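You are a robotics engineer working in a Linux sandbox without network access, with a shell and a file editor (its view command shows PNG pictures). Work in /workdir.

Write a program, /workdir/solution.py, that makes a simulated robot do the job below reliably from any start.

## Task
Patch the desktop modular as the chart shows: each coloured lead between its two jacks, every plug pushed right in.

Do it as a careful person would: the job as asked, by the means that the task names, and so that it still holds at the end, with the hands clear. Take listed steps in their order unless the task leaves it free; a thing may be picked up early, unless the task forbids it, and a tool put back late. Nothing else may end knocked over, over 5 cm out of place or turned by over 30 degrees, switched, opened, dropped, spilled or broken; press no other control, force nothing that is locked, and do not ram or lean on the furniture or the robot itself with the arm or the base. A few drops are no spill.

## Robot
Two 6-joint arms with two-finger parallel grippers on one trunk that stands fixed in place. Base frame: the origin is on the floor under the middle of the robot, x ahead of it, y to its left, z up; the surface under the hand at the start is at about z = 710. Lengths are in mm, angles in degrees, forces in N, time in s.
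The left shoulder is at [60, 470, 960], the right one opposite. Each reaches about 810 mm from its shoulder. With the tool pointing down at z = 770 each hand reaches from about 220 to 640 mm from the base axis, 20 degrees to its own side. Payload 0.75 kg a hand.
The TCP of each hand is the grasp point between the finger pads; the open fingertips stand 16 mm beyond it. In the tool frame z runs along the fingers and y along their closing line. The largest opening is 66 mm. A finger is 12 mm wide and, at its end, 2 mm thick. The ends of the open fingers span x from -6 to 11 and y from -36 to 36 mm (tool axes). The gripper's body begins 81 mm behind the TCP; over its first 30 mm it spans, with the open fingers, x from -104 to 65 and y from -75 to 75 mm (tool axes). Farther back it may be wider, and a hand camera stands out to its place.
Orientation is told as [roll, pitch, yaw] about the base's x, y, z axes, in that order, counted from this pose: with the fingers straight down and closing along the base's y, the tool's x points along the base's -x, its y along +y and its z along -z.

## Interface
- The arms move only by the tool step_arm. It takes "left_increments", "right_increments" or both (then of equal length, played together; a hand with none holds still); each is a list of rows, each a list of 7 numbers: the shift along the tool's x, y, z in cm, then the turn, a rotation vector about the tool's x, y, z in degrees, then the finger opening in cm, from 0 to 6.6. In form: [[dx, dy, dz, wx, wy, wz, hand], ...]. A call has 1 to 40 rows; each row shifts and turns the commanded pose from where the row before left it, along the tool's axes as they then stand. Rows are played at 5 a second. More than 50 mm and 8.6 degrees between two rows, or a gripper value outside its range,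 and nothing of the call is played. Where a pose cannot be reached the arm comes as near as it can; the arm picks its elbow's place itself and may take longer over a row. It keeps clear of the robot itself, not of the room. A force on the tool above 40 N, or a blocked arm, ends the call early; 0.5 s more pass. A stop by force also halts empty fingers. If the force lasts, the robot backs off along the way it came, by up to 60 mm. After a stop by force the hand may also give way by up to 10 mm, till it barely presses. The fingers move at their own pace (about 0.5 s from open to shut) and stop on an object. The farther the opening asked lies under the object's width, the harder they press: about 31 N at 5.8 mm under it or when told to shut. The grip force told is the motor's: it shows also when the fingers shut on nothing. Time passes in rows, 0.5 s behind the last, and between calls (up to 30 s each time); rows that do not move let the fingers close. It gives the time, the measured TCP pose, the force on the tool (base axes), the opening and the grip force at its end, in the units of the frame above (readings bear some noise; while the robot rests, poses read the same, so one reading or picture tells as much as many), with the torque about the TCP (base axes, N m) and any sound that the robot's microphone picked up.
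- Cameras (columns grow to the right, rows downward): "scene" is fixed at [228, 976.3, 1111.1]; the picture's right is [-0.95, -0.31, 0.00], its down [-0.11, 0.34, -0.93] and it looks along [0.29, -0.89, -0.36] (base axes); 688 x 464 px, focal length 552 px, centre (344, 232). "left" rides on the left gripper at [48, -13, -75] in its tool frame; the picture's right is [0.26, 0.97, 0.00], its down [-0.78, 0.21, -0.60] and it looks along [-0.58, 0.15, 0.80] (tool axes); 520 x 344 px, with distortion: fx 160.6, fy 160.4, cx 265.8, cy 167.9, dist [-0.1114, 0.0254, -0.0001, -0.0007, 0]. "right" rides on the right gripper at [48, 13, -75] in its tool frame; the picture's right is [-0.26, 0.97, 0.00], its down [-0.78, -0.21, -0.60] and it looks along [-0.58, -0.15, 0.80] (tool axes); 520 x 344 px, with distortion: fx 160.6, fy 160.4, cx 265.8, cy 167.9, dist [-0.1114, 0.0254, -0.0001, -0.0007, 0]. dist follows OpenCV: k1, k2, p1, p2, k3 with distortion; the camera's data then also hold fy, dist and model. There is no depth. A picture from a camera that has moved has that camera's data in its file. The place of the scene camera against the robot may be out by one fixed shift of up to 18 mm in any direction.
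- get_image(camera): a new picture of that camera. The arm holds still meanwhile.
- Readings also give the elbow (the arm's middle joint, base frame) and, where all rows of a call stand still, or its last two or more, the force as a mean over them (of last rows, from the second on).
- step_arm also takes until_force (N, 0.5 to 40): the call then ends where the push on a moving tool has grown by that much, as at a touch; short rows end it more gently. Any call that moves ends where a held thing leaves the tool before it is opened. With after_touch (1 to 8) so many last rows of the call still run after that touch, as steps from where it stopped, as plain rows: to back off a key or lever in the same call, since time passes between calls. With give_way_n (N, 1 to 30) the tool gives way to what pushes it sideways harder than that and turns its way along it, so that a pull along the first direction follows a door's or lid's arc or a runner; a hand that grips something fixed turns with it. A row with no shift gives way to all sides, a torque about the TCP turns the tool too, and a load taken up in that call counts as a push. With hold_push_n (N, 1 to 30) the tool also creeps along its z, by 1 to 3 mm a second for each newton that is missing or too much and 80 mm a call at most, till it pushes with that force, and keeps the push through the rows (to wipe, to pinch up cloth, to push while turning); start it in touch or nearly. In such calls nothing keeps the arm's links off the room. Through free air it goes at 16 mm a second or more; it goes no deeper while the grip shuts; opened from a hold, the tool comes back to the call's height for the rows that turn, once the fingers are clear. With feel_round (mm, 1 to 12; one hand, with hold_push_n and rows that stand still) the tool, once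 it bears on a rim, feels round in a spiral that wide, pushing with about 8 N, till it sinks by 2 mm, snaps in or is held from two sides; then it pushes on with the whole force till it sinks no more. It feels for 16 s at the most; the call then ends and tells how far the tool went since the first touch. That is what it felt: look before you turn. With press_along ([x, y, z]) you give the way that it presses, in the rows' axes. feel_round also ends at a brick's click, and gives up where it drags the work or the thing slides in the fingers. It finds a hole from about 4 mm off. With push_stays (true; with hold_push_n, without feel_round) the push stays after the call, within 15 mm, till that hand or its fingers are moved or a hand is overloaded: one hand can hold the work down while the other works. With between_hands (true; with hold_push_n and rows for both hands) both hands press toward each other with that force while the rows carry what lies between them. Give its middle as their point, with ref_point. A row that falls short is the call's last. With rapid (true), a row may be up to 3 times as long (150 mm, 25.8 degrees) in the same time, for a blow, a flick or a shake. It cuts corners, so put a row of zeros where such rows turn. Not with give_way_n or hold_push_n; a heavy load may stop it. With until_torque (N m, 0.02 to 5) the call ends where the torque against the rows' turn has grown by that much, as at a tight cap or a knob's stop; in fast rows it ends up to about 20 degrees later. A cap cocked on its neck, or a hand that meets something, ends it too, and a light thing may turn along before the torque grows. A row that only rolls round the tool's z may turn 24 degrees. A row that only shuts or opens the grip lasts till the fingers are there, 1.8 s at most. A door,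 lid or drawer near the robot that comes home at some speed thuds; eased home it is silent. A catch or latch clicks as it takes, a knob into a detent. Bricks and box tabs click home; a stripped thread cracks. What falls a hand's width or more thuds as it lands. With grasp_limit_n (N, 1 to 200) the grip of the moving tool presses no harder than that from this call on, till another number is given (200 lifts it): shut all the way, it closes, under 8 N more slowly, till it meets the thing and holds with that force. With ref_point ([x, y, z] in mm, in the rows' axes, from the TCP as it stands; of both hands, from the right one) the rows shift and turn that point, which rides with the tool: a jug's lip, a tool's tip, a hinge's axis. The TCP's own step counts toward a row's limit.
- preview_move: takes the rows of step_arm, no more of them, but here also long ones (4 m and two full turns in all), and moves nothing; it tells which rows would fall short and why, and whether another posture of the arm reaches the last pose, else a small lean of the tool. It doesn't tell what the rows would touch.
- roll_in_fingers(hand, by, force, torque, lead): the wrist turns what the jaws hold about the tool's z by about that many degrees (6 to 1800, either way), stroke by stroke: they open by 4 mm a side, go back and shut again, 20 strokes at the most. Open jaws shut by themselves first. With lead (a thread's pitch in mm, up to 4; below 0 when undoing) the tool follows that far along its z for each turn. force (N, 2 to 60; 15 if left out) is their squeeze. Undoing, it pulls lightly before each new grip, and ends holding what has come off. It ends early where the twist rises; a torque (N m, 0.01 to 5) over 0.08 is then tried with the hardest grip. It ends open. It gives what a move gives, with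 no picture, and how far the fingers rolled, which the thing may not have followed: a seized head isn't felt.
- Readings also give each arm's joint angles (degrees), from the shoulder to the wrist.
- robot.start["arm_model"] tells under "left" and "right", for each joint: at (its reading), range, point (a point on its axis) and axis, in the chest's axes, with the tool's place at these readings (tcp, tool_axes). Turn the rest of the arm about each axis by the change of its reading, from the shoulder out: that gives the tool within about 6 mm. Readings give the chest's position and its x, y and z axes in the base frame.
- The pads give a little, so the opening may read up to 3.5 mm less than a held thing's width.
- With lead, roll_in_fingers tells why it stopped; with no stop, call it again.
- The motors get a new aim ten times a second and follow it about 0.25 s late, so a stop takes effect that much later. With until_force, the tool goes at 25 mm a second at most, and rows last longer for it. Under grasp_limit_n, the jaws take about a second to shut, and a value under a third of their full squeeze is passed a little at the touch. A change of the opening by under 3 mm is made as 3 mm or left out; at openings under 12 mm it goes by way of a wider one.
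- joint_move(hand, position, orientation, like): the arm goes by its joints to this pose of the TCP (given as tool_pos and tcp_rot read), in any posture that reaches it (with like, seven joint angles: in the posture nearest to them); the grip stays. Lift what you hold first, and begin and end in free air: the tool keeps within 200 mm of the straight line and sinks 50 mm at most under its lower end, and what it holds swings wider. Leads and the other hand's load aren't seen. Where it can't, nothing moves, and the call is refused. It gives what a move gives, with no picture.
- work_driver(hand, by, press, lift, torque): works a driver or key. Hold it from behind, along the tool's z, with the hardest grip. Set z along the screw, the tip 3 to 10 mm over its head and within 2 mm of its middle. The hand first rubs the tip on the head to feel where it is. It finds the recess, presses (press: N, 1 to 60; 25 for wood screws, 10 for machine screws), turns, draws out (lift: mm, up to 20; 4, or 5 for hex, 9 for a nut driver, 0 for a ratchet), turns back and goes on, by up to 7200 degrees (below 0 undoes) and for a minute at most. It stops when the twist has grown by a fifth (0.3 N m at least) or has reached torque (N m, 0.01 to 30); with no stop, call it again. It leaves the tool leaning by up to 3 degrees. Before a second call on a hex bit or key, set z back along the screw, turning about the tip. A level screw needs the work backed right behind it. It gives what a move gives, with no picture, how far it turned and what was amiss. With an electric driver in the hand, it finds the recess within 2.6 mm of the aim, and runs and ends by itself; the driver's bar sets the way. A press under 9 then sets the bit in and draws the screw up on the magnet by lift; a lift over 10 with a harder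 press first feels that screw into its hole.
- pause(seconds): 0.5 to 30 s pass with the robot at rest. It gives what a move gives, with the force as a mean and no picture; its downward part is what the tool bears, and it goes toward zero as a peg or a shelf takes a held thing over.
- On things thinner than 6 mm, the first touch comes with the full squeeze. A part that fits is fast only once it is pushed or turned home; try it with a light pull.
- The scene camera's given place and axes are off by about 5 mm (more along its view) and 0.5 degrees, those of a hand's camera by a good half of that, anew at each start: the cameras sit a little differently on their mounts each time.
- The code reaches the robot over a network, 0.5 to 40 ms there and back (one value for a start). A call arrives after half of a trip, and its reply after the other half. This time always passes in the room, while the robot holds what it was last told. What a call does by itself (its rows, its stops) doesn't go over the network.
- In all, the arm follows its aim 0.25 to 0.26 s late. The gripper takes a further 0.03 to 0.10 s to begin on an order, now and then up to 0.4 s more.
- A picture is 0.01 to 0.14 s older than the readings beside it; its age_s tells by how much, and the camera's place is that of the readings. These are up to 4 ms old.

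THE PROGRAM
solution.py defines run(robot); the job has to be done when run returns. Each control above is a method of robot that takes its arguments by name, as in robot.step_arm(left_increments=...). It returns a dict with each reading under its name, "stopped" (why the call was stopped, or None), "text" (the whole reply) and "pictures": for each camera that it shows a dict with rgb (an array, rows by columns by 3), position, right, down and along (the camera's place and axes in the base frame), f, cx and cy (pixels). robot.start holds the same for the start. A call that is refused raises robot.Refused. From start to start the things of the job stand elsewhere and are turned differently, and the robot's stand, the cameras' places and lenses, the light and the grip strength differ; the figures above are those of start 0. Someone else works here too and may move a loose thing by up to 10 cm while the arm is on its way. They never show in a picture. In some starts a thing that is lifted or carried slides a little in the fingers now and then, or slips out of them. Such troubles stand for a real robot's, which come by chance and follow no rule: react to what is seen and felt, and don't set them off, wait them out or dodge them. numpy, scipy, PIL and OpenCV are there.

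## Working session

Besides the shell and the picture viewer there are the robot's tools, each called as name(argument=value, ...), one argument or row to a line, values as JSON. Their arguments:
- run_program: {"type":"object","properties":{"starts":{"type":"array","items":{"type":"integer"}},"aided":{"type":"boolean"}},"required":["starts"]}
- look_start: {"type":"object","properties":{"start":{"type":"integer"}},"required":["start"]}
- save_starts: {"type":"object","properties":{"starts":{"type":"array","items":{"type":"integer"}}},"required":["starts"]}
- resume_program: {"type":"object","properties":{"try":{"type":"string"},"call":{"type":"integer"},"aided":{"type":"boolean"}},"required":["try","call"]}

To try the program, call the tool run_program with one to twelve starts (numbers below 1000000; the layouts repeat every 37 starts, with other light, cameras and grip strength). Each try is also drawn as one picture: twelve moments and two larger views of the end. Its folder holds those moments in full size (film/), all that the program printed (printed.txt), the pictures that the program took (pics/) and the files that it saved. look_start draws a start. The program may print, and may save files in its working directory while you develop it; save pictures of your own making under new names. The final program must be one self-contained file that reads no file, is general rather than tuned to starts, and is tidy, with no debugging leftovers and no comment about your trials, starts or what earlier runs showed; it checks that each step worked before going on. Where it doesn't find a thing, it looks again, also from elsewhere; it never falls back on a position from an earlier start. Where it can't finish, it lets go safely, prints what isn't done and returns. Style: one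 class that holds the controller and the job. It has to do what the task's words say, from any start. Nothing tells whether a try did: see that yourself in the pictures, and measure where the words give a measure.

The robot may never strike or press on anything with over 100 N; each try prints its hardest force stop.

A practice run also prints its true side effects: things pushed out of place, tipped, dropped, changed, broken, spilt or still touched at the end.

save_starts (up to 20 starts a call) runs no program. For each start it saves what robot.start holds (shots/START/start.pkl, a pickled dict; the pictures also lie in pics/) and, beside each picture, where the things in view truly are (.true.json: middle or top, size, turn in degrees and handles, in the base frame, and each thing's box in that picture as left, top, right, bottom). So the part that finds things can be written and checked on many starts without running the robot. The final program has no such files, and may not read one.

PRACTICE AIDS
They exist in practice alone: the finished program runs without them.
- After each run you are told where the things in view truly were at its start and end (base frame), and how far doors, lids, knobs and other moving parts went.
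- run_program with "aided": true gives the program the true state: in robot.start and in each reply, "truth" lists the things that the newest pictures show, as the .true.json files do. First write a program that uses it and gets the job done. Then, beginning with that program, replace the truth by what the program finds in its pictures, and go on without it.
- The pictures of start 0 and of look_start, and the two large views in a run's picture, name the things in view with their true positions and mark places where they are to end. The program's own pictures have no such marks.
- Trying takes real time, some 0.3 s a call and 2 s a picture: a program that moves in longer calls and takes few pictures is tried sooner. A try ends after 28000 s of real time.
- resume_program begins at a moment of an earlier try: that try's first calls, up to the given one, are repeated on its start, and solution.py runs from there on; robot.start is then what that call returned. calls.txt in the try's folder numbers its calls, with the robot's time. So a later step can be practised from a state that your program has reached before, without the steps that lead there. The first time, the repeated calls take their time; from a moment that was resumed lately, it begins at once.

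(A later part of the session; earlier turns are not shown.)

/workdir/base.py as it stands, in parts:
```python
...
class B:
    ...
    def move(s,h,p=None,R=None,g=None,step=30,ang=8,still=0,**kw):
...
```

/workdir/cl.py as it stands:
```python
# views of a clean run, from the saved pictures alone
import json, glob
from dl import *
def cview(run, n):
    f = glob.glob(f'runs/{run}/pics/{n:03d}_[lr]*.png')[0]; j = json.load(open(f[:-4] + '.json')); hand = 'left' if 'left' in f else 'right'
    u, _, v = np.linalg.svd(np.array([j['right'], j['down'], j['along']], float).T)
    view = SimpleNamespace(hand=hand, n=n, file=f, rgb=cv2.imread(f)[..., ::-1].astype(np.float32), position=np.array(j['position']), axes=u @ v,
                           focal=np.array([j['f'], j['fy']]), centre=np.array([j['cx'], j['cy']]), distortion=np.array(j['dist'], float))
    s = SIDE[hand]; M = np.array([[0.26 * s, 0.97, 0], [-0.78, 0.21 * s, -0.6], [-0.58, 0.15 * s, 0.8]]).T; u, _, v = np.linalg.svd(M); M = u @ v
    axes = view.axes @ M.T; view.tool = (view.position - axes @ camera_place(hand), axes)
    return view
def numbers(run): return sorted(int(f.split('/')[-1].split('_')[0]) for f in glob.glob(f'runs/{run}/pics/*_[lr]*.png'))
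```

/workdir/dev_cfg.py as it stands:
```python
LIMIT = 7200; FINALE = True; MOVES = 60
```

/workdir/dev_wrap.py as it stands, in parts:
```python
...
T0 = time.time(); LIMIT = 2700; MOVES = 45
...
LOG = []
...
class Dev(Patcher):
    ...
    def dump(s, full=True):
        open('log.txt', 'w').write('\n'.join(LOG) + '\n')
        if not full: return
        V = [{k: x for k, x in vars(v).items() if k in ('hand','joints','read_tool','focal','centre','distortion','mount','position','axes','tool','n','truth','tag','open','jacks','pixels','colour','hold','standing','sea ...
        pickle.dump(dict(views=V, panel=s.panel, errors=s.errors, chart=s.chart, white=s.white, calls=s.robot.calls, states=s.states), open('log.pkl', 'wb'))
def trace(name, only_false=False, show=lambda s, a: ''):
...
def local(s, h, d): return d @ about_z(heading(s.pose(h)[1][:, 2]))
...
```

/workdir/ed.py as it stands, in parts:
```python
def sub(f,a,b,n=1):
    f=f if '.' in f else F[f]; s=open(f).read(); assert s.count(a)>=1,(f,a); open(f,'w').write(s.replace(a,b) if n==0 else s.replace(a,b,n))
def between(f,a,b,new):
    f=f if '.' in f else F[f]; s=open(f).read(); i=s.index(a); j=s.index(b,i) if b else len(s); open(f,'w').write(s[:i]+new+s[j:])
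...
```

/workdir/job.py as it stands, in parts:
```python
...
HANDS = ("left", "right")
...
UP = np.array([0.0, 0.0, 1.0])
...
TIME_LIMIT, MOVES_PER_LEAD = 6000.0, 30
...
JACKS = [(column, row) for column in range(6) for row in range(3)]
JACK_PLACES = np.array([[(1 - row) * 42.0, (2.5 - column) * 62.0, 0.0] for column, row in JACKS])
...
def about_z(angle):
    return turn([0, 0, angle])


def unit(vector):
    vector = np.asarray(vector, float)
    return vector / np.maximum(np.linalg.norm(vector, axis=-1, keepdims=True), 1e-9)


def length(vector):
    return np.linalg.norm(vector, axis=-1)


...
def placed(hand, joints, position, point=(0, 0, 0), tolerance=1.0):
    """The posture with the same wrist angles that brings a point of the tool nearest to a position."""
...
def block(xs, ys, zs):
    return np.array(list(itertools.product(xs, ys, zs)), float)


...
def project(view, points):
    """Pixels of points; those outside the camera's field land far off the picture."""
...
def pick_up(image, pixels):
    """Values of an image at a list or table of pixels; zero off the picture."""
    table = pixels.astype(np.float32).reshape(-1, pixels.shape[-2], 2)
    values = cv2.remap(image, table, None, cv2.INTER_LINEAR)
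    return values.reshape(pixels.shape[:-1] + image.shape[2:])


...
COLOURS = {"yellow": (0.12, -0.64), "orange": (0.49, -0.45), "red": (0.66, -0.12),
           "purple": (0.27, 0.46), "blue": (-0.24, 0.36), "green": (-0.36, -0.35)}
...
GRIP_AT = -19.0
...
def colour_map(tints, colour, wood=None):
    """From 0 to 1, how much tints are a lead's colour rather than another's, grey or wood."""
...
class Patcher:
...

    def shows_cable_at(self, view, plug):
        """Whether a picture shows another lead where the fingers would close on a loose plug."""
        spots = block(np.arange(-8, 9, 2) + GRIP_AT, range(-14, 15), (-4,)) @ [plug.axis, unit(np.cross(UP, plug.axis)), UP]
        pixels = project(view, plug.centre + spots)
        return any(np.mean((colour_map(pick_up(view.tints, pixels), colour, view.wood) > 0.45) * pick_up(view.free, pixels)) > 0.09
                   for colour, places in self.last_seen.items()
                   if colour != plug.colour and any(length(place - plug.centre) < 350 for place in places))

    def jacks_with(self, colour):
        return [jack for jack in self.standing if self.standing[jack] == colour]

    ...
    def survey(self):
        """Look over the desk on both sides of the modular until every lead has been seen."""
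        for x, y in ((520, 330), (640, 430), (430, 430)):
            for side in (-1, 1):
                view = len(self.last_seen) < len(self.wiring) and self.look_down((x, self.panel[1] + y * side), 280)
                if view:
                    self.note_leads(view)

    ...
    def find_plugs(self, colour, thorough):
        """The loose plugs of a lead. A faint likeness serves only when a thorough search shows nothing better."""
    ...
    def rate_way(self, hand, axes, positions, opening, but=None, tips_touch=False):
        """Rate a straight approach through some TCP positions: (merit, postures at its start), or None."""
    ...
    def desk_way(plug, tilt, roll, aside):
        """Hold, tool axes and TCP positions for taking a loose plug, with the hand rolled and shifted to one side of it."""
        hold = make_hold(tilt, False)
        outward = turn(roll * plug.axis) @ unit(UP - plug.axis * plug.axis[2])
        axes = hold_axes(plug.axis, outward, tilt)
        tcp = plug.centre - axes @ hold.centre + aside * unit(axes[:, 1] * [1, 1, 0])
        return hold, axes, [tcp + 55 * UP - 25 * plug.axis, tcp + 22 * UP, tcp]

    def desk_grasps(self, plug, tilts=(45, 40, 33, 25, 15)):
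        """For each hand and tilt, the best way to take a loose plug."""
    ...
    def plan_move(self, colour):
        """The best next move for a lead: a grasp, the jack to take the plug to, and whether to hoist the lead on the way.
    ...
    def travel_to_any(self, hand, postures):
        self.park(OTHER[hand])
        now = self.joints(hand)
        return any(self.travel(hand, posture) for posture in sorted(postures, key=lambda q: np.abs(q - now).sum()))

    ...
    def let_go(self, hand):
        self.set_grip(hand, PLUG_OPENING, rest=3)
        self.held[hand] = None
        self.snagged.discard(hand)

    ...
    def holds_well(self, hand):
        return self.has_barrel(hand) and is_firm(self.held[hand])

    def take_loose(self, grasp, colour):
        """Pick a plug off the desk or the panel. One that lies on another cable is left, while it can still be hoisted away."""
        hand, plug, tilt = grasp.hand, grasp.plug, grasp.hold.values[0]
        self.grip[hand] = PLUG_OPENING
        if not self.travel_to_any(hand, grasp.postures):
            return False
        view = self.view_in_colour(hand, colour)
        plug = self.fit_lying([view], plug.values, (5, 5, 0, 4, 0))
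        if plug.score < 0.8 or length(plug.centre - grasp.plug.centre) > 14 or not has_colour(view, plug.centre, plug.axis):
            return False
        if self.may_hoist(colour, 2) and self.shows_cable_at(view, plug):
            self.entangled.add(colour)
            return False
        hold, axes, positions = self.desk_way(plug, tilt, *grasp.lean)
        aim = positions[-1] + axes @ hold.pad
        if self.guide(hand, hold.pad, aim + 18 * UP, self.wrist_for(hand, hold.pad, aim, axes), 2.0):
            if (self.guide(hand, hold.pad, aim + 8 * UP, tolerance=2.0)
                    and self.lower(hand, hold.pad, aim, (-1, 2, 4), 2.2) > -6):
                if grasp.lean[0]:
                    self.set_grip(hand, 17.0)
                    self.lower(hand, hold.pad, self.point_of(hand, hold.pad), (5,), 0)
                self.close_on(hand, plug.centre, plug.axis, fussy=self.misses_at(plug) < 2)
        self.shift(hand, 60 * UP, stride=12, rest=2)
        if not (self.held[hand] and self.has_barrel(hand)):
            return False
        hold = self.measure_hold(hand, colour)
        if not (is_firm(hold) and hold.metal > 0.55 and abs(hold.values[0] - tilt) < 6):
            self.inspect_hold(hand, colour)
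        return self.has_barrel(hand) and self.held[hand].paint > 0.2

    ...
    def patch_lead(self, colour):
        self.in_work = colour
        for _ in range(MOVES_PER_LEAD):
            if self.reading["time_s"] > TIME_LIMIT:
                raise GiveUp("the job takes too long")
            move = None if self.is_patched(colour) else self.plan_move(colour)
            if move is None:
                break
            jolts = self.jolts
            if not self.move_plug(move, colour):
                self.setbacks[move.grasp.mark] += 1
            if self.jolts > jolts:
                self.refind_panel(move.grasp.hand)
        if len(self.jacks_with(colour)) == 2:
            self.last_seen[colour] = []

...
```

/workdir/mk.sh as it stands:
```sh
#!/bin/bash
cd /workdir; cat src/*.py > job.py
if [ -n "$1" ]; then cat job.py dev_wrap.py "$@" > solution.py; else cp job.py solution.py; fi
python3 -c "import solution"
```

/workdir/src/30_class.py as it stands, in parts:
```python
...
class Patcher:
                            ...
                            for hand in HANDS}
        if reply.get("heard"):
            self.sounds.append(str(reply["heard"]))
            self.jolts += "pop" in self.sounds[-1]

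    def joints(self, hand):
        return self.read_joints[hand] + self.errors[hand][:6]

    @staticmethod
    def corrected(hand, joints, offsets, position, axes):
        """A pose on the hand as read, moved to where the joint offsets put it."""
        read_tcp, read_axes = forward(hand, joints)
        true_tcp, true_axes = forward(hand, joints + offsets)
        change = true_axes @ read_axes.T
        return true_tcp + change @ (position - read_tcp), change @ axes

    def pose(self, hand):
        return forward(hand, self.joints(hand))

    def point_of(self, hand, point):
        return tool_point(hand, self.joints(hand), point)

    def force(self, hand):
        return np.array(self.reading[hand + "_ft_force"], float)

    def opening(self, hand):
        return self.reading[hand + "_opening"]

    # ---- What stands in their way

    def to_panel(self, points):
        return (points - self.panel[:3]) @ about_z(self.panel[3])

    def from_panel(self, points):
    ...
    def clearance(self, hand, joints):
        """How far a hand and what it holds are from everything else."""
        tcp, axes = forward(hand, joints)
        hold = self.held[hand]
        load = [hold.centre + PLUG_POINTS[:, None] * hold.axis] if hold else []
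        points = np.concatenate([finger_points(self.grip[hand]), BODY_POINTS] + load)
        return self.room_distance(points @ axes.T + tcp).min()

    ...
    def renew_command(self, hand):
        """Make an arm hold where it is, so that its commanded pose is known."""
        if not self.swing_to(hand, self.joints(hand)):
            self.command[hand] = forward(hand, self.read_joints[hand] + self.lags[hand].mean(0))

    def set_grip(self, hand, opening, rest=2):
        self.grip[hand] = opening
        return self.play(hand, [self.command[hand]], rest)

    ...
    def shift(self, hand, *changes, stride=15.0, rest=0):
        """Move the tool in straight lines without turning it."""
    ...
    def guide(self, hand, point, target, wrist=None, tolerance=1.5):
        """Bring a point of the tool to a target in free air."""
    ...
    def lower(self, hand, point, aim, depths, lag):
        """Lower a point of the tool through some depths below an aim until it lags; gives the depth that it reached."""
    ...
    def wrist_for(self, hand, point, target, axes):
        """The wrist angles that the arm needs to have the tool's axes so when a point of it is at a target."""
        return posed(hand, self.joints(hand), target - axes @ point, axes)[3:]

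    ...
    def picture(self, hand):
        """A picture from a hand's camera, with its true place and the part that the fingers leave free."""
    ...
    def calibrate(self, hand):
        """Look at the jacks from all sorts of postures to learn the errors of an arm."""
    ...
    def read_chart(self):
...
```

View /workdir/v.png

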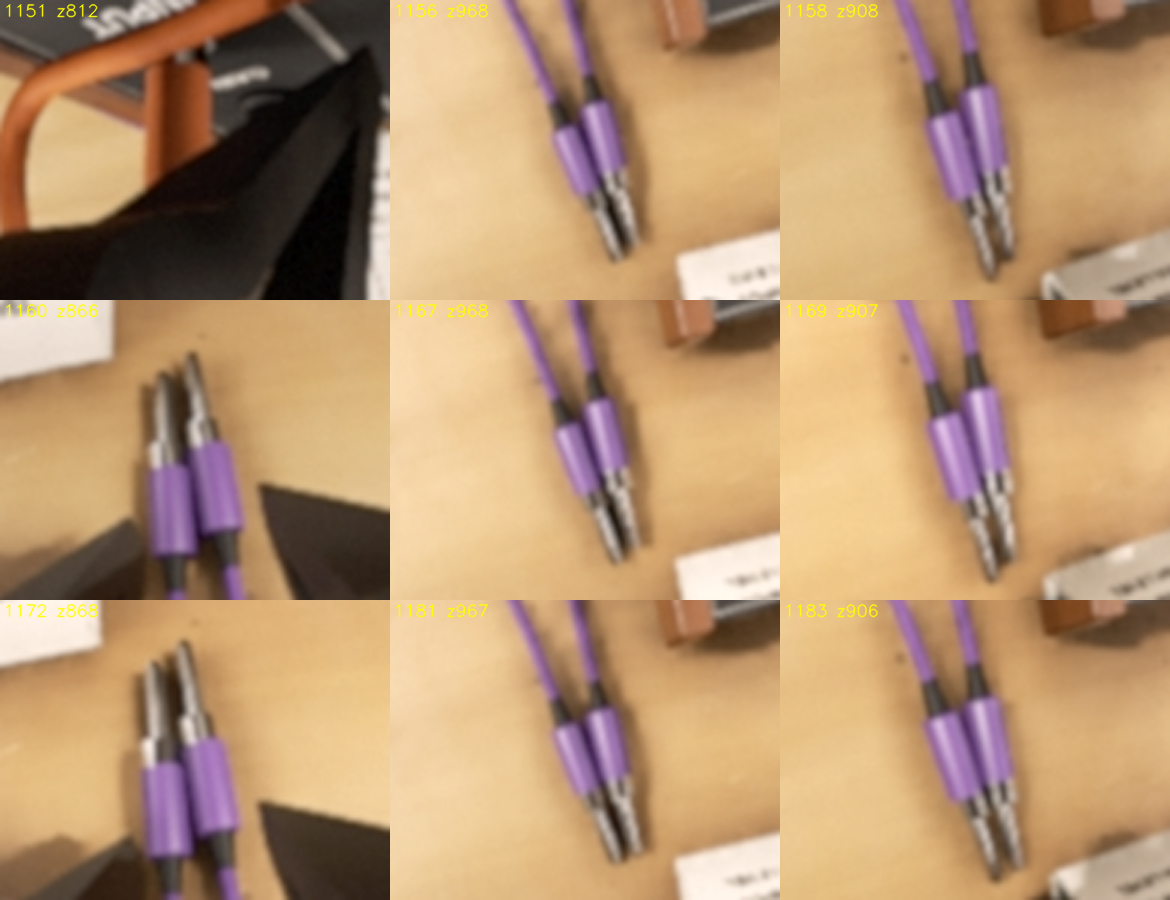

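```bash
cd /workdir && cat > e15c.py <<'EOF'
from ed import *
between('plugs', "    def shows_cable_at(self, view, plug):", "    def jacks_with(self, colour):", '''    @staticmethod
    def paint_by(view, plug, colour, across, rise):
        """How much of a colour a picture shows at some distances to the left of where a loose plug is gripped."""
        spots = block(np.arange(-8, 9, 2) + GRIP_AT, across, (rise,)) @ [plug.axis, unit(np.cross(UP, plug.axis)), UP]
        pixels = project(view, plug.centre + spots)
        return np.mean((colour_map(pick_up(view.tints, pixels), colour, view.wood) > 0.45) * pick_up(view.free, pixels))

    def shows_cable_at(self, view, plug):
        """Whether a picture shows another lead where the fingers would close on a loose plug."""
        return any(self.paint_by(view, plug, colour, range(-14, 15), -4) > 0.09 for colour, places in self.last_seen.items()
                   if colour != plug.colour and any(length(place - plug.centre) < 350 for place in places))

    def free_side(self, view, plug):
        """The direction from a loose plug to that side on which a picture shows less of the leads."""
        left, right = (sum(self.paint_by(view, plug, colour, side * np.arange(10, 20), 2) for colour in COLOURS) for side in (1, -1))
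        return np.sign(right - left) * unit(np.cross(UP, plug.axis))

''')
sub('job', '''            if (self.guide(hand, hold.pad, aim + 8 * UP, tolerance=2.0)
                    and self.lower(hand, hold.pad, aim, (-1, 2, 4), 2.2) > -6):
''', '''            down = self.guide(hand, hold.pad, aim + 8 * UP, tolerance=2.0) and self.lower(hand, hold.pad, aim, (-1, 2, 4), 2.2) > -6
            if down or self.wedge_in(hand, hold.pad, aim, self.free_side(view, plug)):
''')
sub('job', '''    def take_loose(self, grasp, colour):''', '''    def wedge_in(self, hand, pad, aim, side):
        """Work a fingertip that has landed on a neighbouring plug sideways, until it sinks in between; tell whether it did."""
        for reach in range(4, 25, 4):
            target = aim + reach * side + max((self.point_of(hand, pad) - aim)[2] - 5, -2) * UP
            room = self.clearance(hand, placed(hand, self.joints(hand), target + 14 * UP, pad))
            if room < 3 or not self.creep(hand, pad, target, stride=4):
                break
            if (self.point_of(hand, pad) - aim)[2] < 5:
                return self.lower(hand, pad, aim + reach * side, (-1, 2, 4), 2.2) > -6
        return False

    def take_loose(self, grasp, colour):''')
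sub('job', '''        self.in_work = colour
        for _ in range(MOVES_PER_LEAD):''', '''        self.in_work, self.failed_picks[colour] = colour, []
        for _ in range(MOVES_PER_LEAD):''')
EOF
cat ed.py; python3 e15c.py; cat > dev_pair.py <<'EOF'
trace('free_side', show=lambda s, a: str([round(float(sum(s.paint_by(a[0], a[1], c, k * np.arange(10, 20), 2) for c in COLOURS)), 2) for k in (1, -1)]))
trace('wedge_in')
_creep = Dev.creep
def creep(s, hand, point, target, wrist=None, stride=8.0):
    r = _creep(s, hand, point, target, wrist, stride)
    if s.tag == 'wedge_in': LOG.append(f'{s.robot.n}  w {local(s, hand, target - s.waim)} at {local(s, hand, s.point_of(hand, point) - s.waim)} F {s.force(hand)}')
    return r
Dev.creep = creep
_wi = Dev.wedge_in
def wi(s, hand, pad, aim, side):
    s.waim = aim; LOG.append(f'{s.robot.n}  w0 at {local(s, hand, s.point_of(hand, pad) - aim)}'); r = _wi(s, hand, pad, aim, side); s.picture(hand); return r
Dev.wedge_in = wi
def run(robot):
    b = Dev(robot); out = []
    try:
        for hand in HANDS: b.renew_command(hand)
        for hand in HANDS: b.calibrate(hand)
        b.wiring = b.read_chart(); b.survey()
        for colour in ('red', 'blue', 'green', 'orange', 'purple', 'yellow'):
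            if time.time() - T0 > 1300: break
            b.in_work = colour
            P = b.find_plugs(colour, False)
            if len(P) < 2 or P[0].axis @ P[1].axis < 0.9 or length(P[0].centre - P[1].centre) > 46: continue
            mid = SimpleNamespace(centre=(P[0].centre + P[1].centre) / 2, axis=unit(P[0].axis + P[1].axis), colour=colour)
            G = [g for g in b.desk_grasps(mid, (40, 33, 25)) if g.lean == (0, 0)]
            if not G: continue
            g = max(G, key=lambda g: g.merit); hand = g.hand
            hold, axes, positions = b.desk_way(mid, g.hold.values[0], 0, 0)
            if not b.rate_way(hand, axes, [p + 12 * mid.axis for p in positions], 64.0, tips_touch=True): continue
            b.grip[hand] = 64.0
            if not b.travel_to_any(hand, g.postures): continue
            aim = positions[-1] + axes @ hold.pad + 10 * mid.axis
            b.guide(hand, hold.pad, aim + 18 * UP, b.wrist_for(hand, hold.pad, aim, axes), 2.0); b.guide(hand, hold.pad, aim + 3 * UP, tolerance=2.0)
            b.set_grip(hand, 40.0); b.set_grip(hand, 25.0); w = b.opening(hand); b.set_grip(hand, 40.0); b.shift(hand, 60 * UP)
            LOG.append(f'{b.robot.n}  squeezed {w}')
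            res = ''
            for k in range(3):
                n0 = len(LOG); move = b.plan_move(colour)
                if not move: res += 'N'; break
                ok = b.take_loose(move.grasp, colour); hand = move.grasp.hand
                res += ('w' if any('wedge_in' in l for l in LOG[n0:]) else '') + ('F' if not ok else 'OK' if b.holds_well(hand) else 'ok') + ' '
                if b.held[hand]:
                    b.shift(hand, -(b.clearance(hand, b.joints(hand)) - 10) * UP); b.let_go(hand); b.shift(hand, 60 * UP)
                if ok: break
                b.failed_picks[colour].append(move.grasp.plug.centre); b.setbacks[move.grasp.mark] += 1
            out.append(colour[:3] + ' ' + res)
    except TimeoutError: pass
    except Exception: LOG.append(traceback.format_exc()); print(traceback.format_exc()[-300:])
    print(' | '.join(out)); b.dump()
EOF
./mk.sh dev_cfg.py dev_pair.py
```

```text
def sub(f,a,b,n=1):
    f=f if '.' in f else F[f]; s=open(f).read(); assert s.count(a)>=1,(f,a); open(f,'w').write(s.replace(a,b) if n==0 else s.replace(a,b,n))
def between(f,a,b,new):
    f=f if '.' in f else F[f]; s=open(f).read(); i=s.index(a); j=s.index(b,i) if b else len(s); open(f,'w').write(s[:i]+new+s[j:])
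F={'head':'src/10_head.py','vis':'src/20_vision.py','cls':'src/30_class.py','plugs':'src/40_plugs.py','plan':'src/50_plan.py','job':'src/60_job.py'}
```

run_program(
  starts=[307,300,301,302,308,310],
  aided=true,
)

```text
start 307: the program ran to its end; ended at 239 s after 126 calls; force stops 0; side effects: none; picture: runs/039_start307/film.png
truly, at the start (base frame, mm): blue patch lead middle [355.0, 434.0, 715.0]; blue patch plug middle [499.0, 395.0, 717.0], turned -113.0 degrees; blue patch plug middle [482.0, 358.0, 717.0], turned -114.0 degrees; orange patch lead middle [442.0, 366.0, 713.0]; orange patch plug middle [582.0, 319.0, 717.0], turned -116.0 degrees; orange patch plug middle [565.0, 283.0, 717.0], turned -116.0 degrees; yellow patch lead middle [368.0, 199.0, 713.0]; yellow patch plug middle [515.0, 216.0, 717.0], turned -91.0 degrees; yellow patch plug middle [515.0, 176.0, 717.0], turned -91.0 degrees; purple patch lead middle [402.0, -308.0, 713.0]; purple patch plug middle [548.0, -284.0, 717.0], turned -88.0 degrees; purple patch plug middle [550.0, -324.0, 717.0], turned -88.0 degrees; green patch lead middle [300.0, -414.0, 714.0]; green patch plug middle [439.0, -363.0, 717.0], turned -77.0 degrees; green patch plug middle [442.0, -387.0, 717.0], turned -68.0 degrees; red patch lead middle [408.0, -439.0, 714.0]
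truly, at the end (base frame, mm): blue patch lead middle [360.0, 435.0, 715.0]; blue patch plug middle [503.0, 393.0, 717.0], turned -114.0 degrees; blue patch plug middle [486.0, 359.0, 717.0], turned -113.0 degrees; orange patch lead middle [448.0, 375.0, 713.0]; orange patch plug middle [590.0, 336.0, 717.0], turned -115.0 degrees; orange patch plug middle [567.0, 281.0, 717.0], turned -119.0 degrees; yellow patch lead middle [368.0, 199.0, 713.0]; yellow patch plug middle [515.0, 216.0, 717.0], turned -91.0 degrees; yellow patch plug middle [515.0, 176.0, 717.0], turned -91.0 degrees; purple patch lead middle [402.0, -308.0, 713.0]; purple patch plug middle [548.0, -284.0, 717.0], turned -88.0 degrees; purple patch plug middle [550.0, -324.0, 717.0], turned -88.0 degrees; green patch lead middle [300.0, -414.0, 714.0]; green patch plug middle [439.0, -363.0, 717.0], turned -77.0 degrees; green patch plug middle [442.0, -387.0, 717.0], turned -68.0 degrees; red patch lead middle [408.0, -439.0, 714.0]
blu OK

start 300: the program ran to its end; ended at 419 s after 220 calls; force stops 0; side effects: none; picture: runs/039_start300/film.png
truly, at the start (base frame, mm): blue patch lead middle [497.0, 290.0, 713.0]; blue patch plug middle [626.0, 338.0, 717.0], turned -60.0 degrees; blue patch plug middle [646.0, 303.0, 717.0], turned -60.0 degrees; orange patch lead middle [409.0, 243.0, 713.0]; orange patch plug middle [558.0, 251.0, 717.0], turned -95.0 degrees; orange patch plug middle [554.0, 211.0, 717.0], turned -95.0 degrees; yellow patch lead middle [450.0, 137.0, 713.0]; yellow patch plug middle [595.0, 169.0, 717.0], turned -85.0 degrees; yellow patch plug middle [599.0, 129.0, 717.0], turned -85.0 degrees; purple patch lead middle [438.0,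 -360.0, 713.0]; purple patch plug middle [584.0, -337.0, 717.0], turned -89.0 degrees; purple patch plug middle [585.0, -377.0, 717.0], turned -88.0 degrees; green patch lead middle [571.0, -395.0, 713.0]; green patch plug middle [716.0, -398.0, 717.0], turned -126.0 degrees; green patch plug middle [693.0, -431.0, 717.0], turned -126.0 degrees; red patch lead middle [475.0, -618.0, 713.0]
truly, at the end (base frame, mm): blue patch lead middle [498.0, 284.0, 713.0]; blue patch plug middle [630.0, 330.0, 717.0], turned -62.0 degrees; blue patch plug middle [644.0, 296.0, 717.0], turned -59.0 degrees; orange patch lead middle [608.0, 151.0, 723.0]; orange patch plug middle [583.0, 296.0, 726.0], turned 9.0 degrees; orange patch plug middle [550.0, 282.0, 719.0], turned 30.0 degrees; yellow patch lead middle [450.0, 137.0, 713.0]; yellow patch plug middle [595.0, 169.0, 717.0], turned -85.0 degrees; yellow patch plug middle [599.0, 129.0, 717.0], turned -85.0 degrees; purple patch lead middle [439.0, -361.0, 714.0]; purple patch plug middle [586.0, -341.0, 717.0], turned -89.0 degrees; purple patch plug middle [585.0, -357.0, 717.0], turned -81.0 degrees; green patch lead middle [571.0, -385.0, 713.0]; green patch plug middle [715.0, -399.0, 717.0], turned -130.0 degrees; green patch plug middle [693.0, -431.0, 717.0], turned -127.0 degrees; red patch lead middle [475.0, -615.0, 713.0]
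red wOK  | blu F OK  | ora F OK  | pur wOK

start 301: the program ran to its end; ended at 445 s after 250 calls; force stops 0; side effects: none; picture: runs/039_start301/film.png
truly, at the start (base frame, mm): blue patch lead middle [402.0, 458.0, 713.0]; blue patch plug middle [547.0, 428.0, 717.0], turned -110.0 degrees; blue patch plug middle [534.0, 390.0, 717.0], turned -110.0 degrees; orange patch lead middle [501.0, 283.0, 713.0]; orange patch plug middle [646.0, 314.0, 717.0], turned -86.0 degrees; orange patch plug middle [649.0, 274.0, 717.0], turned -86.0 degrees; yellow patch lead middle [501.0, 213.0, 713.0]; yellow patch plug middle [648.0, 231.0, 717.0], turned -91.0 degrees; yellow patch plug middle [648.0, 191.0, 717.0], turned -91.0 degrees; purple patch lead middle [466.0, -289.0, 713.0]; purple patch plug middle [615.0, -288.0, 717.0], turned -101.0 degrees; purple patch plug middle [607.0, -327.0, 717.0], turned -101.0 degrees; green patch lead middle [587.0, -366.0, 713.0]; green patch plug middle [732.0, -328.0, 717.0], turned -87.0 degrees; green patch plug middle [734.0, -368.0, 717.0], turned -87.0 degrees; red patch lead middle [561.0, -506.0, 713.0]
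truly, at the end (base frame, mm): blue patch lead middle [402.0, 455.0, 713.0]; blue patch plug middle [540.0, 410.0, 717.0], turned -114.0 degrees; blue patch plug middle [534.0, 389.0, 717.0], turned -110.0 degrees; orange patch lead middle [519.0, 198.0, 720.0]; orange patch plug middle [375.0, 180.0, 717.0], turned -83.0 degrees; orange patch plug middle [374.0, 206.0, 717.0], turned -95.0 degrees; yellow patch lead middle [492.0, 223.0, 713.0]; yellow patch plug middle [636.0, 228.0, 717.0], turned -102.0 degrees; yellow patch plug middle [633.0, 154.0, 717.0], turned -113.0 degrees; purple patch lead middle [466.0, -289.0, 713.0]; purple patch plug middle [615.0, -288.0, 717.0], turned -101.0 degrees; green patch lead middle [586.0, -370.0, 713.0]; green patch plug middle [734.0, -344.0, 717.0], turned -91.0 degrees; green patch plug middle [731.0, -380.0, 717.0], turned -89.0 degrees; red patch lead middle [403.0, -378.0, 715.0]; red patch plug middle [545.0, -414.0, 717.0], turned -106.0 degrees
red OK  | blu OK  | gre wOK  | ora F wOK

start 302: the program ran to its end; ended at 437 s after 225 calls; force stops 0; side effects: none; picture: runs/039_start302/film.png
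truly, at the start (base frame, mm): blue patch lead middle [466.0, 393.0, 713.0]; blue patch plug middle [597.0, 438.0, 717.0], turned -62.0 degrees; blue patch plug middle [615.0, 403.0, 717.0], turned -62.0 degrees; orange patch lead middle [361.0, 351.0, 713.0]; orange patch plug middle [509.0, 358.0, 717.0], turned -95.0 degrees; orange patch plug middle [505.0, 319.0, 717.0], turned -95.0 degrees; yellow patch lead middle [368.0, 262.0, 713.0]; yellow patch plug middle [516.0, 278.0, 717.0], turned -92.0 degrees; yellow patch plug middle [515.0, 238.0, 717.0], turned -92.0 degrees; purple patch lead middle [398.0, -265.0, 713.0]; purple patch plug middle [545.0, -244.0, 717.0], turned -90.0 degrees; purple patch plug middle [545.0, -284.0, 717.0], turned -90.0 degrees; green patch lead middle [284.0, -317.0, 713.0]; green patch plug middle [432.0, -318.0, 717.0], turned -98.0 degrees; green patch plug middle [426.0, -357.0, 717.0], turned -97.0 degrees; red patch lead middle [496.0, -369.0, 713.0]
truly, at the end (base frame, mm): blue patch lead middle [471.0, 395.0, 713.0]; blue patch plug middle [604.0, 438.0, 717.0], turned -64.0 degrees; blue patch plug middle [615.0, 414.0, 717.0], turned -58.0 degrees; orange patch lead middle [514.0, 301.0, 724.0]; orange patch plug middle [541.0, 445.0, 717.0], turned -17.0 degrees; orange patch plug middle [565.0, 439.0, 723.0], turned -12.0 degrees; yellow patch lead middle [368.0, 261.0, 713.0]; yellow patch plug middle [516.0, 278.0, 717.0], turned -92.0 degrees; yellow patch plug middle [515.0, 238.0, 717.0], turned -91.0 degrees; purple patch lead middle [400.0, -266.0, 713.0]; purple patch plug middle [545.0, -244.0, 717.0], turned -90.0 degrees; purple patch plug middle [549.0, -293.0, 717.0], turned -94.0 degrees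; green patch lead middle [307.0, -263.0, 718.0]; green patch plug middle [455.0, -266.0, 718.0], turned -102.0 degrees; green patch plug middle [440.0, -340.0, 717.0], turned -115.0 degrees; red patch lead middle [340.0, -273.0, 716.0]
red OK  | blu OK  | gre wOK  | ora F OK

start 308: the program ran to its end; ended at 374 s after 203 calls; force stops 0; side effects: none; picture: runs/039_start308/film.png
truly, at the start (base frame, mm): blue patch lead middle [388.0, 500.0, 713.0]; blue patch plug middle [528.0, 547.0, 717.0], turned -79.0 degrees; blue patch plug middle [536.0, 508.0, 717.0], turned -79.0 degrees; orange patch lead middle [549.0, 404.0, 713.0]; orange patch plug middle [689.0, 446.0, 717.0], turned -76.0 degrees; orange patch plug middle [699.0, 407.0, 717.0], turned -76.0 degrees; yellow patch lead middle [408.0, 350.0, 713.0]; yellow patch plug middle [555.0, 366.0, 717.0], turned -92.0 degrees; yellow patch plug middle [554.0, 326.0, 717.0], turned -92.0 degrees; purple patch lead middle [393.0, -163.0, 713.0]; purple patch plug middle [540.0, -145.0, 717.0], turned -91.0 degrees; purple patch plug middle [539.0, -185.0, 717.0], turned -91.0 degrees; green patch lead middle [433.0, -236.0, 713.0]; green patch plug middle [580.0, -215.0, 717.0], turned -90.0 degrees; green patch plug middle [580.0, -255.0, 717.0], turned -90.0 degrees; red patch lead middle [448.0, -370.0, 713.0]
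truly, at the end (base frame, mm): blue patch lead middle [391.0, 500.0, 713.0]; blue patch plug middle [532.0, 540.0, 717.0], turned -83.0 degrees; blue patch plug middle [536.0, 522.0, 717.0], turned -74.0 degrees; orange patch lead middle [549.0, 404.0, 713.0]; orange patch plug middle [692.0, 434.0, 717.0], turned -81.0 degrees; orange patch plug middle [695.0, 416.0, 717.0], turned -72.0 degrees; yellow patch lead middle [408.0, 350.0, 713.0]; yellow patch plug middle [555.0, 366.0, 717.0], turned -92.0 degrees; yellow patch plug middle [554.0, 326.0, 717.0], turned -92.0 degrees; purple patch lead middle [392.0, -167.0, 713.0]; purple patch plug middle [541.0, -152.0, 717.0], turned -93.0 degrees; purple patch plug middle [537.0, -182.0, 717.0], turned -88.0 degrees; green patch lead middle [436.0, -234.0, 713.0]; green patch plug middle [584.0, -224.0, 717.0], turned -93.0 degrees; green patch plug middle [583.0, -249.0, 717.0], turned -86.0 degrees; red patch lead middle [448.0, -370.0, 713.0]
blu wOK  | gre OK  | ora OK  | pur wOK

start 310: the program ran to its end; ended at 451 s after 256 calls; force stops 0; side effects: none; picture: runs/039_start310/film.png
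truly, at the start (base frame, mm): blue patch lead middle [535.0, 479.0, 713.0]; blue patch plug middle [684.0, 475.0, 717.0], turned -99.0 degrees; blue patch plug middle [677.0, 436.0, 717.0], turned -99.0 degrees; orange patch lead middle [346.0, 406.0, 713.0]; orange patch plug middle [494.0, 412.0, 717.0], turned -95.0 degrees; orange patch plug middle [491.0, 372.0, 717.0], turned -95.0 degrees; yellow patch lead middle [497.0, 293.0, 713.0]; yellow patch plug middle [637.0, 336.0, 717.0], turned -77.0 degrees; yellow patch plug middle [646.0, 297.0, 717.0], turned -77.0 degrees; purple patch lead middle [414.0, -210.0, 713.0]; purple patch plug middle [558.0, -176.0, 717.0], turned -84.0 degrees; purple patch plug middle [562.0, -215.0, 717.0], turned -84.0 degrees; green patch lead middle [520.0, -273.0, 713.0]; green patch plug middle [665.0, -246.0, 717.0], turned -88.0 degrees; green patch plug middle [667.0, -286.0, 717.0], turned -88.0 degrees; red patch lead middle [379.0, -309.0, 713.0]
truly, at the end (base frame, mm): blue patch lead middle [470.0, 405.0, 713.0]; blue patch plug middle [540.0, 293.0, 731.0], turned -163.0 degrees; blue patch plug middle [560.0, 280.0, 717.0], turned -140.0 degrees; orange patch lead middle [341.0, 408.0, 713.0]; orange patch plug middle [474.0, 359.0, 717.0], turned -124.0 degrees; orange patch plug middle [476.0, 341.0, 717.0], turned -112.0 degrees; yellow patch lead middle [459.0, 259.0, 749.0]; yellow patch plug middle [335.0, 193.0, 731.0], turned 129.0 degrees; yellow patch plug middle [331.0, 205.0, 726.0], turned 129.0 degrees; purple patch lead middle [414.0, -210.0, 713.0]; purple patch plug middle [558.0, -176.0, 717.0], turned -84.0 degrees; purple patch plug middle [562.0, -216.0, 717.0], turned -84.0 degrees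; green patch lead middle [523.0, -269.0, 713.0]; green patch plug middle [669.0, -257.0, 717.0], turned -93.0 degrees; green patch plug middle [670.0, -279.0, 717.0], turned -85.0 degrees; red patch lead middle [390.0, -213.0, 718.0]
red OK  | blu wOK  | gre F OK  | yel wF OK
```

```bash
cd /workdir; for s in 300 301 302 308 310; do echo "== $s"; grep -E "====|lower|free_side| w0? |wedge_in|close_on|take_loose|guide|measure_hold" runs/039_start$s/log.txt | sed -e 's/  */ /g' -e 's/t [0-9]* cpu.*//' -e 's/ F \[.*\]//' -e 's/tilt.*pad.*\]//' -e 's/hold(//' -e 's/^[0-9]* //' | tr '\n' ';' | sed 's/====/\n/g' | cut -c1-620; echo; done
```

```text
== 300

 red ;lower at [ 2.1 -7.3 8.5] -> -8.53;free_side [0.97, 0.0] -> [ 0.5 -0.9 -0. ];w0 at [ 2.1 -7.3 8.5];w [ 0. -4. 3.5] at [-3. -1.4 -3.2];lower at [-3.4 3.7 -3.5] -> 3.53;wedge_in -> True;close_on 12.6  -> 12.60;measure_hold open 12.6 -> [46. 2.4 2.4 0.1 -0.6] p 0.94 m 0.82 e 0.90);take_loose -> True;
 blue ;lower at [ 2. -1.6 5.7] -> -5.74;close_on 25.5 -> 10.80;take_loose -> False;
 blue ;lower at [ 1. -1.8 0.3] -> -0.34;close_on 12.6  -> 12.60;measure_hold open 12.6 -> [41.2 0.5 1.5 -0.8 -0.1] p 0.90 m 0.87 e 0.93);take_loose -> True;
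 orange ;lower at [ 1.5 -3.3 4. ] -> -3.97;close_on 26.2 -> 24.50;take_loose -> False;
 orange ;lower at [2.1 0.3 3.8] -> -3.79;lower at [-0.3 -1.5 -0.1] -> 0.08;close_on 11.5  -> 11.50;measure_hold open 11.5 -> [10.8 -0.2 0.9 0.2 2.2] p 0.99 m 0.75 e 0.81);take_loose -> True;
 purple ;lower at [7. 1.6 9.2] -> -9.23;free_side [0.98, 0.02] -> [ 0.1 -1. -0. ];w0 at [7. 1.6 9.2];w [ 0. -4. 4.2] at [-4.2 -5.8 -2.4];lower at [-0.8 -0.6 -3.6] -> 3.64;wedge_in -> True;close_on 12.6  -> 12.60;measure_hold open 12.6 -> [46.2 0.5 0.7 0.1 -1.4] p 0.96 m 0.79 e 0.92);take_loose -> True;

== 301

 red ;lower at [ 0.5 -1.5 -3. ] -> 3.01;close_on 12.6  -> 12.60;measure_hold open 12.6 -> [46.1 0.9 1.4 -0. -0.5] p 0.87 m 0.52 e 0.88);measure_hold open 12.6 -> [46.5 1. 0.7 -0.2 -1. ] p 0.86 m 0.82 e 0.84);take_loose -> True;
 blue ;lower at [-3.5 2. -1.7] -> 1.70;close_on 12.6  -> 12.60;measure_hold open 12.6 -> [45.3 0.5 0.4 0.3 0.3] p 0.98 m 0.59 e 0.93);take_loose -> True;
 green ;lower at [2.5 4.1 9.1] -> -9.07;free_side [0.91, 0.0] -> [ 0.1 -1. -0. ];w0 at [2.5 4.1 9.1];w [-0. -4. 4.1] at [2.5 3.7 9. ];w [-0.1 -8. 4. ] at [2. 3.2 9.1];w [ -0.1 -12. 4.1] at [1.8 2.8 9. ];w [ -0.2 -16. 4. ] at [1.7 1.8 9. ];w [ 0.9 -20. 4. ] at [ -1.9 -24.9 2.4];lower at [-1.3 -2. -3. ] -> 3.02;wedge_in -> True;close_on 12.6  -> 12.60;measure_hold open 12.6 -> [42.4 0.6 1.1 0.7 0. ] p 0.79 m 0.57 e 0.91);take_loose -> True;
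 orange ;lower at [ 3.7 -1.9 -0.8] -> 0.77;close_on 26.2 -> 24.80;take_loose -> False;
 orange ;lower at [-2.2 0.6 10.1] -> -10.11;free_side [0.57, 0.34] -> [ 0.2 1. -0. ];w0 at [-2.2 0.6 10.1];w [-0.1 -4. 5.1] at [-2.5 0.2 10.1];w [-0.4 -8. 5.1] at [-2.7 -0.5 10.1];w [ -0.5 -12. 5.1] at [ -3.4 -15.3 2.2];lower at [-3.3 -2.8 1.7] -> -1.72;wedge_in -> True;close_on 11.9  -> 11.90;measure_hold open 11.9 -> [25.3 -0.8 1.1 -0.6 -0.3] p 0.70 m 0.56 e 0.80);take_loose -> True;

== 302

 red ;lower at [ 1.4 2.5 -4.2] -> 4.22;close_on 12.4  -> 12.40;measure_hold open 12.4 -> [46.8 0.8 2.4 0.3 -0.1] p 0.91 m 0.45 e 0.89);measure_hold open 12.4 -> [47.3 0.4 1.1 0.5 -0.1] p 0.89 m 0.68 e 0.87);take_loose -> True;
 blue ;lower at [ 1.6 -3.5 -1.8] -> 1.76;close_on 12.4  -> 12.40;measure_hold open 12.4 -> [45. 0.6 0.8 -0.3 0.4] p 0.85 m 0.77 e 0.91);take_loose -> True;
 green ;lower at [5.4 5.4 7.5] -> -7.52;free_side [0.0, 0.15] -> [ 0.2 1. -0. ];w0 at [5.4 5.4 7.5];w [0.1 4. 2.5] at [-0.8 4.8 2.3];lower at [ 0.4 1. -3.1] -> 3.14;wedge_in -> True;close_on 12.4  -> 12.40;measure_hold open 12.4 -> [45.3 0.4 1.2 0.2 -1.4] p 0.93 m 0.54 e 0.86);measure_hold open 12.4 -> [45.7 0.1 0.9 0.4 -1. ] p 0.87 m 0.65 e 0.88);take_loose -> True;
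 orange ;lower at [1.7 2.1 3.9] -> -3.87;close_on 26.4 -> 24.80;take_loose -> False;
 orange ;lower at [ 0. 0.4 -2.3] -> 2.33;close_on 12.4  -> 12.40;measure_hold open 12.4 -> [40.5 0.2 0.7 -0. -0.2] p 0.79 m 0.65 e 0.71);take_loose -> True;

== 308

 blue ;lower at [ 3.6 -0.2 6.1] -> -6.10;free_side [0.0, 0.0] -> [-0. 0. 0.];w0 at [ 3.6 -0.2 6.1];w [0. 0. 1.1] at [2.5 0.2 6.1];w [0. 0. 1.1] at [ 1.9 -2. 5.9];w [0. 0. 0.9] at [ 0.6 -1.2 1.9];lower at [ 1.8 -1.6 0.4] -> -0.35;wedge_in -> True;close_on 12.1  -> 12.10;measure_hold open 12.1 -> [46.3 0. 1.9 0.2 -0.1] p 0.95 m 0.91 e 0.90);take_loose -> True;
 green ;lower at [1.2 3.6 4.5] -> -4.52;close_on 12.5  -> 12.50;measure_hold open 12.5 -> [46.4 1.4 0.9 -0.1 -0.4] p 0.77 m 0.83 e 0.90);take_loose -> True;
 orange ;lower at [ 0.1 -1.1 1.2] -> -1.22;close_on 12.1  -> 12.10;measure_hold open 11.7 -> [47.9 0. -0.2 -0.5 0.7] p 0.75 m 0.90 e 0.74);take_loose -> True;
 purple ;lower at [ 6.2 5.4 10.9] -> -10.92;free_side [1.0, 0.0] -> [-0. -1. 0.];w0 at [ 6.2 5.4 10.9];w [ 0. -4. 5.9] at [ 1.7 -4.3 8.1];w [ 0.2 -8. 3.1] at [-1.5 -9.1 -0.9];lower at [-2. -1. -1.2] -> 1.23;wedge_in -> True;close_on 12.5  -> 12.50;measure_hold open 12.5 -> [45.6 -0. 0.6 -0.4 -0.9] p 0.97 m 0.81 e 0.92);take_loose -> True;

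== 310

 red ;lower at [ 0.3 0.6 -3.8] -> 3.77;close_on 12.6  -> 12.60;measure_hold open 12.6 -> [48.9 1.1 0.9 -0.6 -0.3] p 0.78 m 0.53 e 0.79);measure_hold open 12.6 -> [47.9 1.6 2.1 0.1 -1.3] p 0.84 m 0.77 e 0.86);take_loose -> True;
 blue ;lower at [ 4.2 3.5 10.9] -> -10.90;free_side [0.0, 1.0] -> [ 0.1 1. -0. ];w0 at [ 4.2 3.5 10.9];w [0.1 4. 5.9] at [ 4.5 3.5 11.1];w [0.1 8. 6.1] at [ 4.4 3.9 11. ];w [ 0.5 12. 6. ] at [-0.4 13.9 4.1];lower at [-4. 2.6 -0.9] -> 0.93;wedge_in -> True;close_on 11.8  -> 11.80;measure_hold open 11.8 -> [32.7 1.8 0.6 -0.1 -0.8] p 0.87 m 0.81 e 0.89);take_loose -> True;
 green ;lower at [1.8 1.5 3.8] -> -3.83;close_on 25.5 -> 10.70;take_loose -> False;
 green ;lower at [-0. 1.4 -4.8] -> 4.84;close_on 12.6  -> 12.60;measure_hold open 12.6 -> [44.3 0.5 1.8 0.2 -0.6] p 0.79 m 0.71 e 0.91);take_loose -> True;
 yellow ;lower at [ 2.5 -5.2 10.3] -> -10.35;free_side [0.0, 0.97] -> [-0.2 1. 0. ];w0 at [ 2.5 -5.2 10.3];w [-0.1 4. 5.3] at [-4. -2.6 -1.1];lower at [-0.3 1.8 -1.2] -> 1.23;wedge_in -> True;close_on 26.3 -> 24.80;take_loose -> False;
 yellow ;lower at [ 1. 0.9 -2. ] -> 2.00;lower at [-0.1 0.5 -0.1] -> 0.09;close_on 11.8  -> 11.80;measure_hold open 11.8 -> [50.1 -0. -0.4 1.3 0. ] p 0.81 m 0.68 e 0.83);take_loose -> True;
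```

View /workdir/runs/038_start309/film.png

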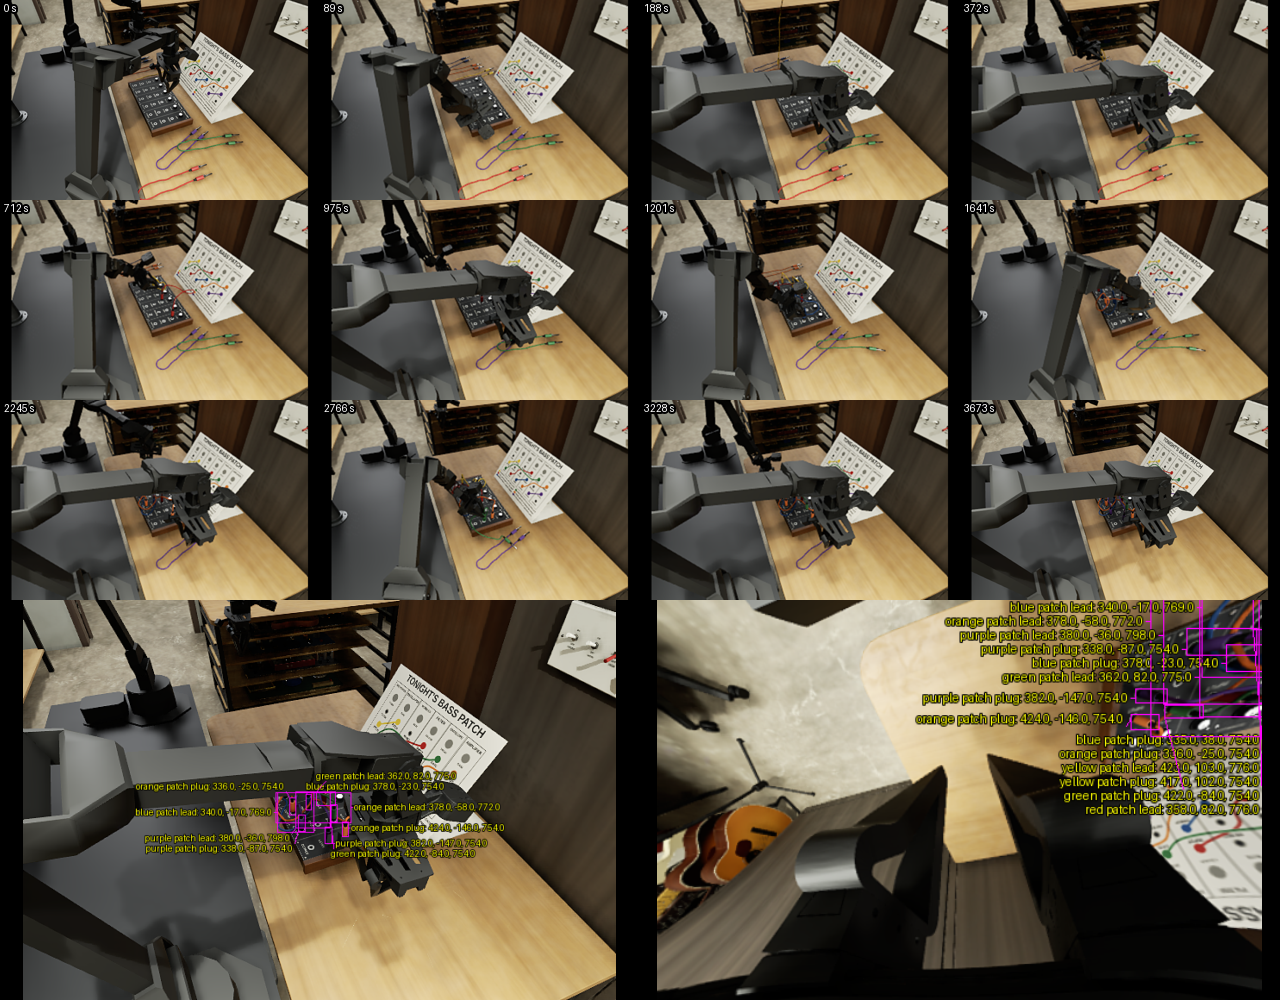

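```bash
cd /workdir && cat > t_seq.py <<'EOF'
# where the hand camera looked, picture by picture, in a clean run
from cl import *
run=sys.argv[1]; P=np.array([float(x) for x in sys.argv[2:5]]); out=[]
for n in numbers(run):
    v=cview(run,n); t,a=v.tool; l=(t-[P[0],P[1],744])@about_z(P[2])
    if abs(l[0])<110 and abs(l[1])<200 and l[2]<115:
        j=JACKS[int(np.argmin(length(JACK_PLACES[:,:2]-(l+ (a[:,2]@about_z(P[2]))*12)[:2])))]; s=f'{v.hand[0].upper()}{j[0]}{j[1]}'+('^' if l[2]>90 else '')
    elif t[2]<800 and n>70: s=f'{v.hand[0]}[{t[0]:.0f},{t[1]:.0f}]'
    else: s='.'
    out.append((n,s))
line=''
for k,(n,s) in enumerate(out):
    if k%25==0: line+=f'\n{n}: '
    line+=s+(' ' if s!='.' else '')
print(line)
EOF
python3 t_seq.py 038_start309 377 8 1.2
```

```text
0: ....L11^ ...L12^ .L02^ ..R41^ ...R42^ .R52 .....
77: ......l[526,248] l[555,256] .L01 ..l[353,294] L02 .L01^ .L01^ .L02 ..l[433,326] l[437,351] .
326: L10^ .L10^ L10 L10 L02 L02 ..r[376,-390] r[404,-393] .R50 ..r[402,-307] r[420,-327] R30 R50 R12 R12 R30 R30 L12 L12 
608: ..l[432,407] l[457,414] .L02 ..l[339,289] L02 .L02 .L02 ..l[418,317] R02 .R51 ..r[509,-314] r[534,-332] R31 
858: R51 .R22 R22 R31 R31 L22 L22 ..l[467,333] l[493,334] .L00 ..R00 ..R00 .R00 ..l[439,260] 
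1060: l[452,284] L02 L02 L32 L00 .L42 R42 R50 .R50 R50 R32 R32 R50 R50 L32 L32 R32 R32 ..r[575,-350] r[597,-359] .
1390: R51^ ..r[408,-296] r[432,-308] R40 L52 L02 L02 R40 R40 ...L02 .L00 ...L00 .L00 ..
1629: .L00 .L00 .L00 ..L00 .L00 ..........l[333,254] l[352,241] .L40^ 
1856: L00 L02 L02 ...L12 L02 ...L12 .L02^ R40 ..R51 ..r[441,-243] r[448,-264] ...
2018: r[417,-293] r[432,-318] R40 L52 .L02 L02 R40 R40 L02 L02 R40 R40 L02 .L02 L02 L02 .L02 L02 L02 L02 L02 .
2394: .r[458,-245] r[485,-237] ..R51 ..r[421,-292] r[439,-313] R42 R42 R42 R51 R51 R42 R42 R42 R42 ......
2632: R50 
```

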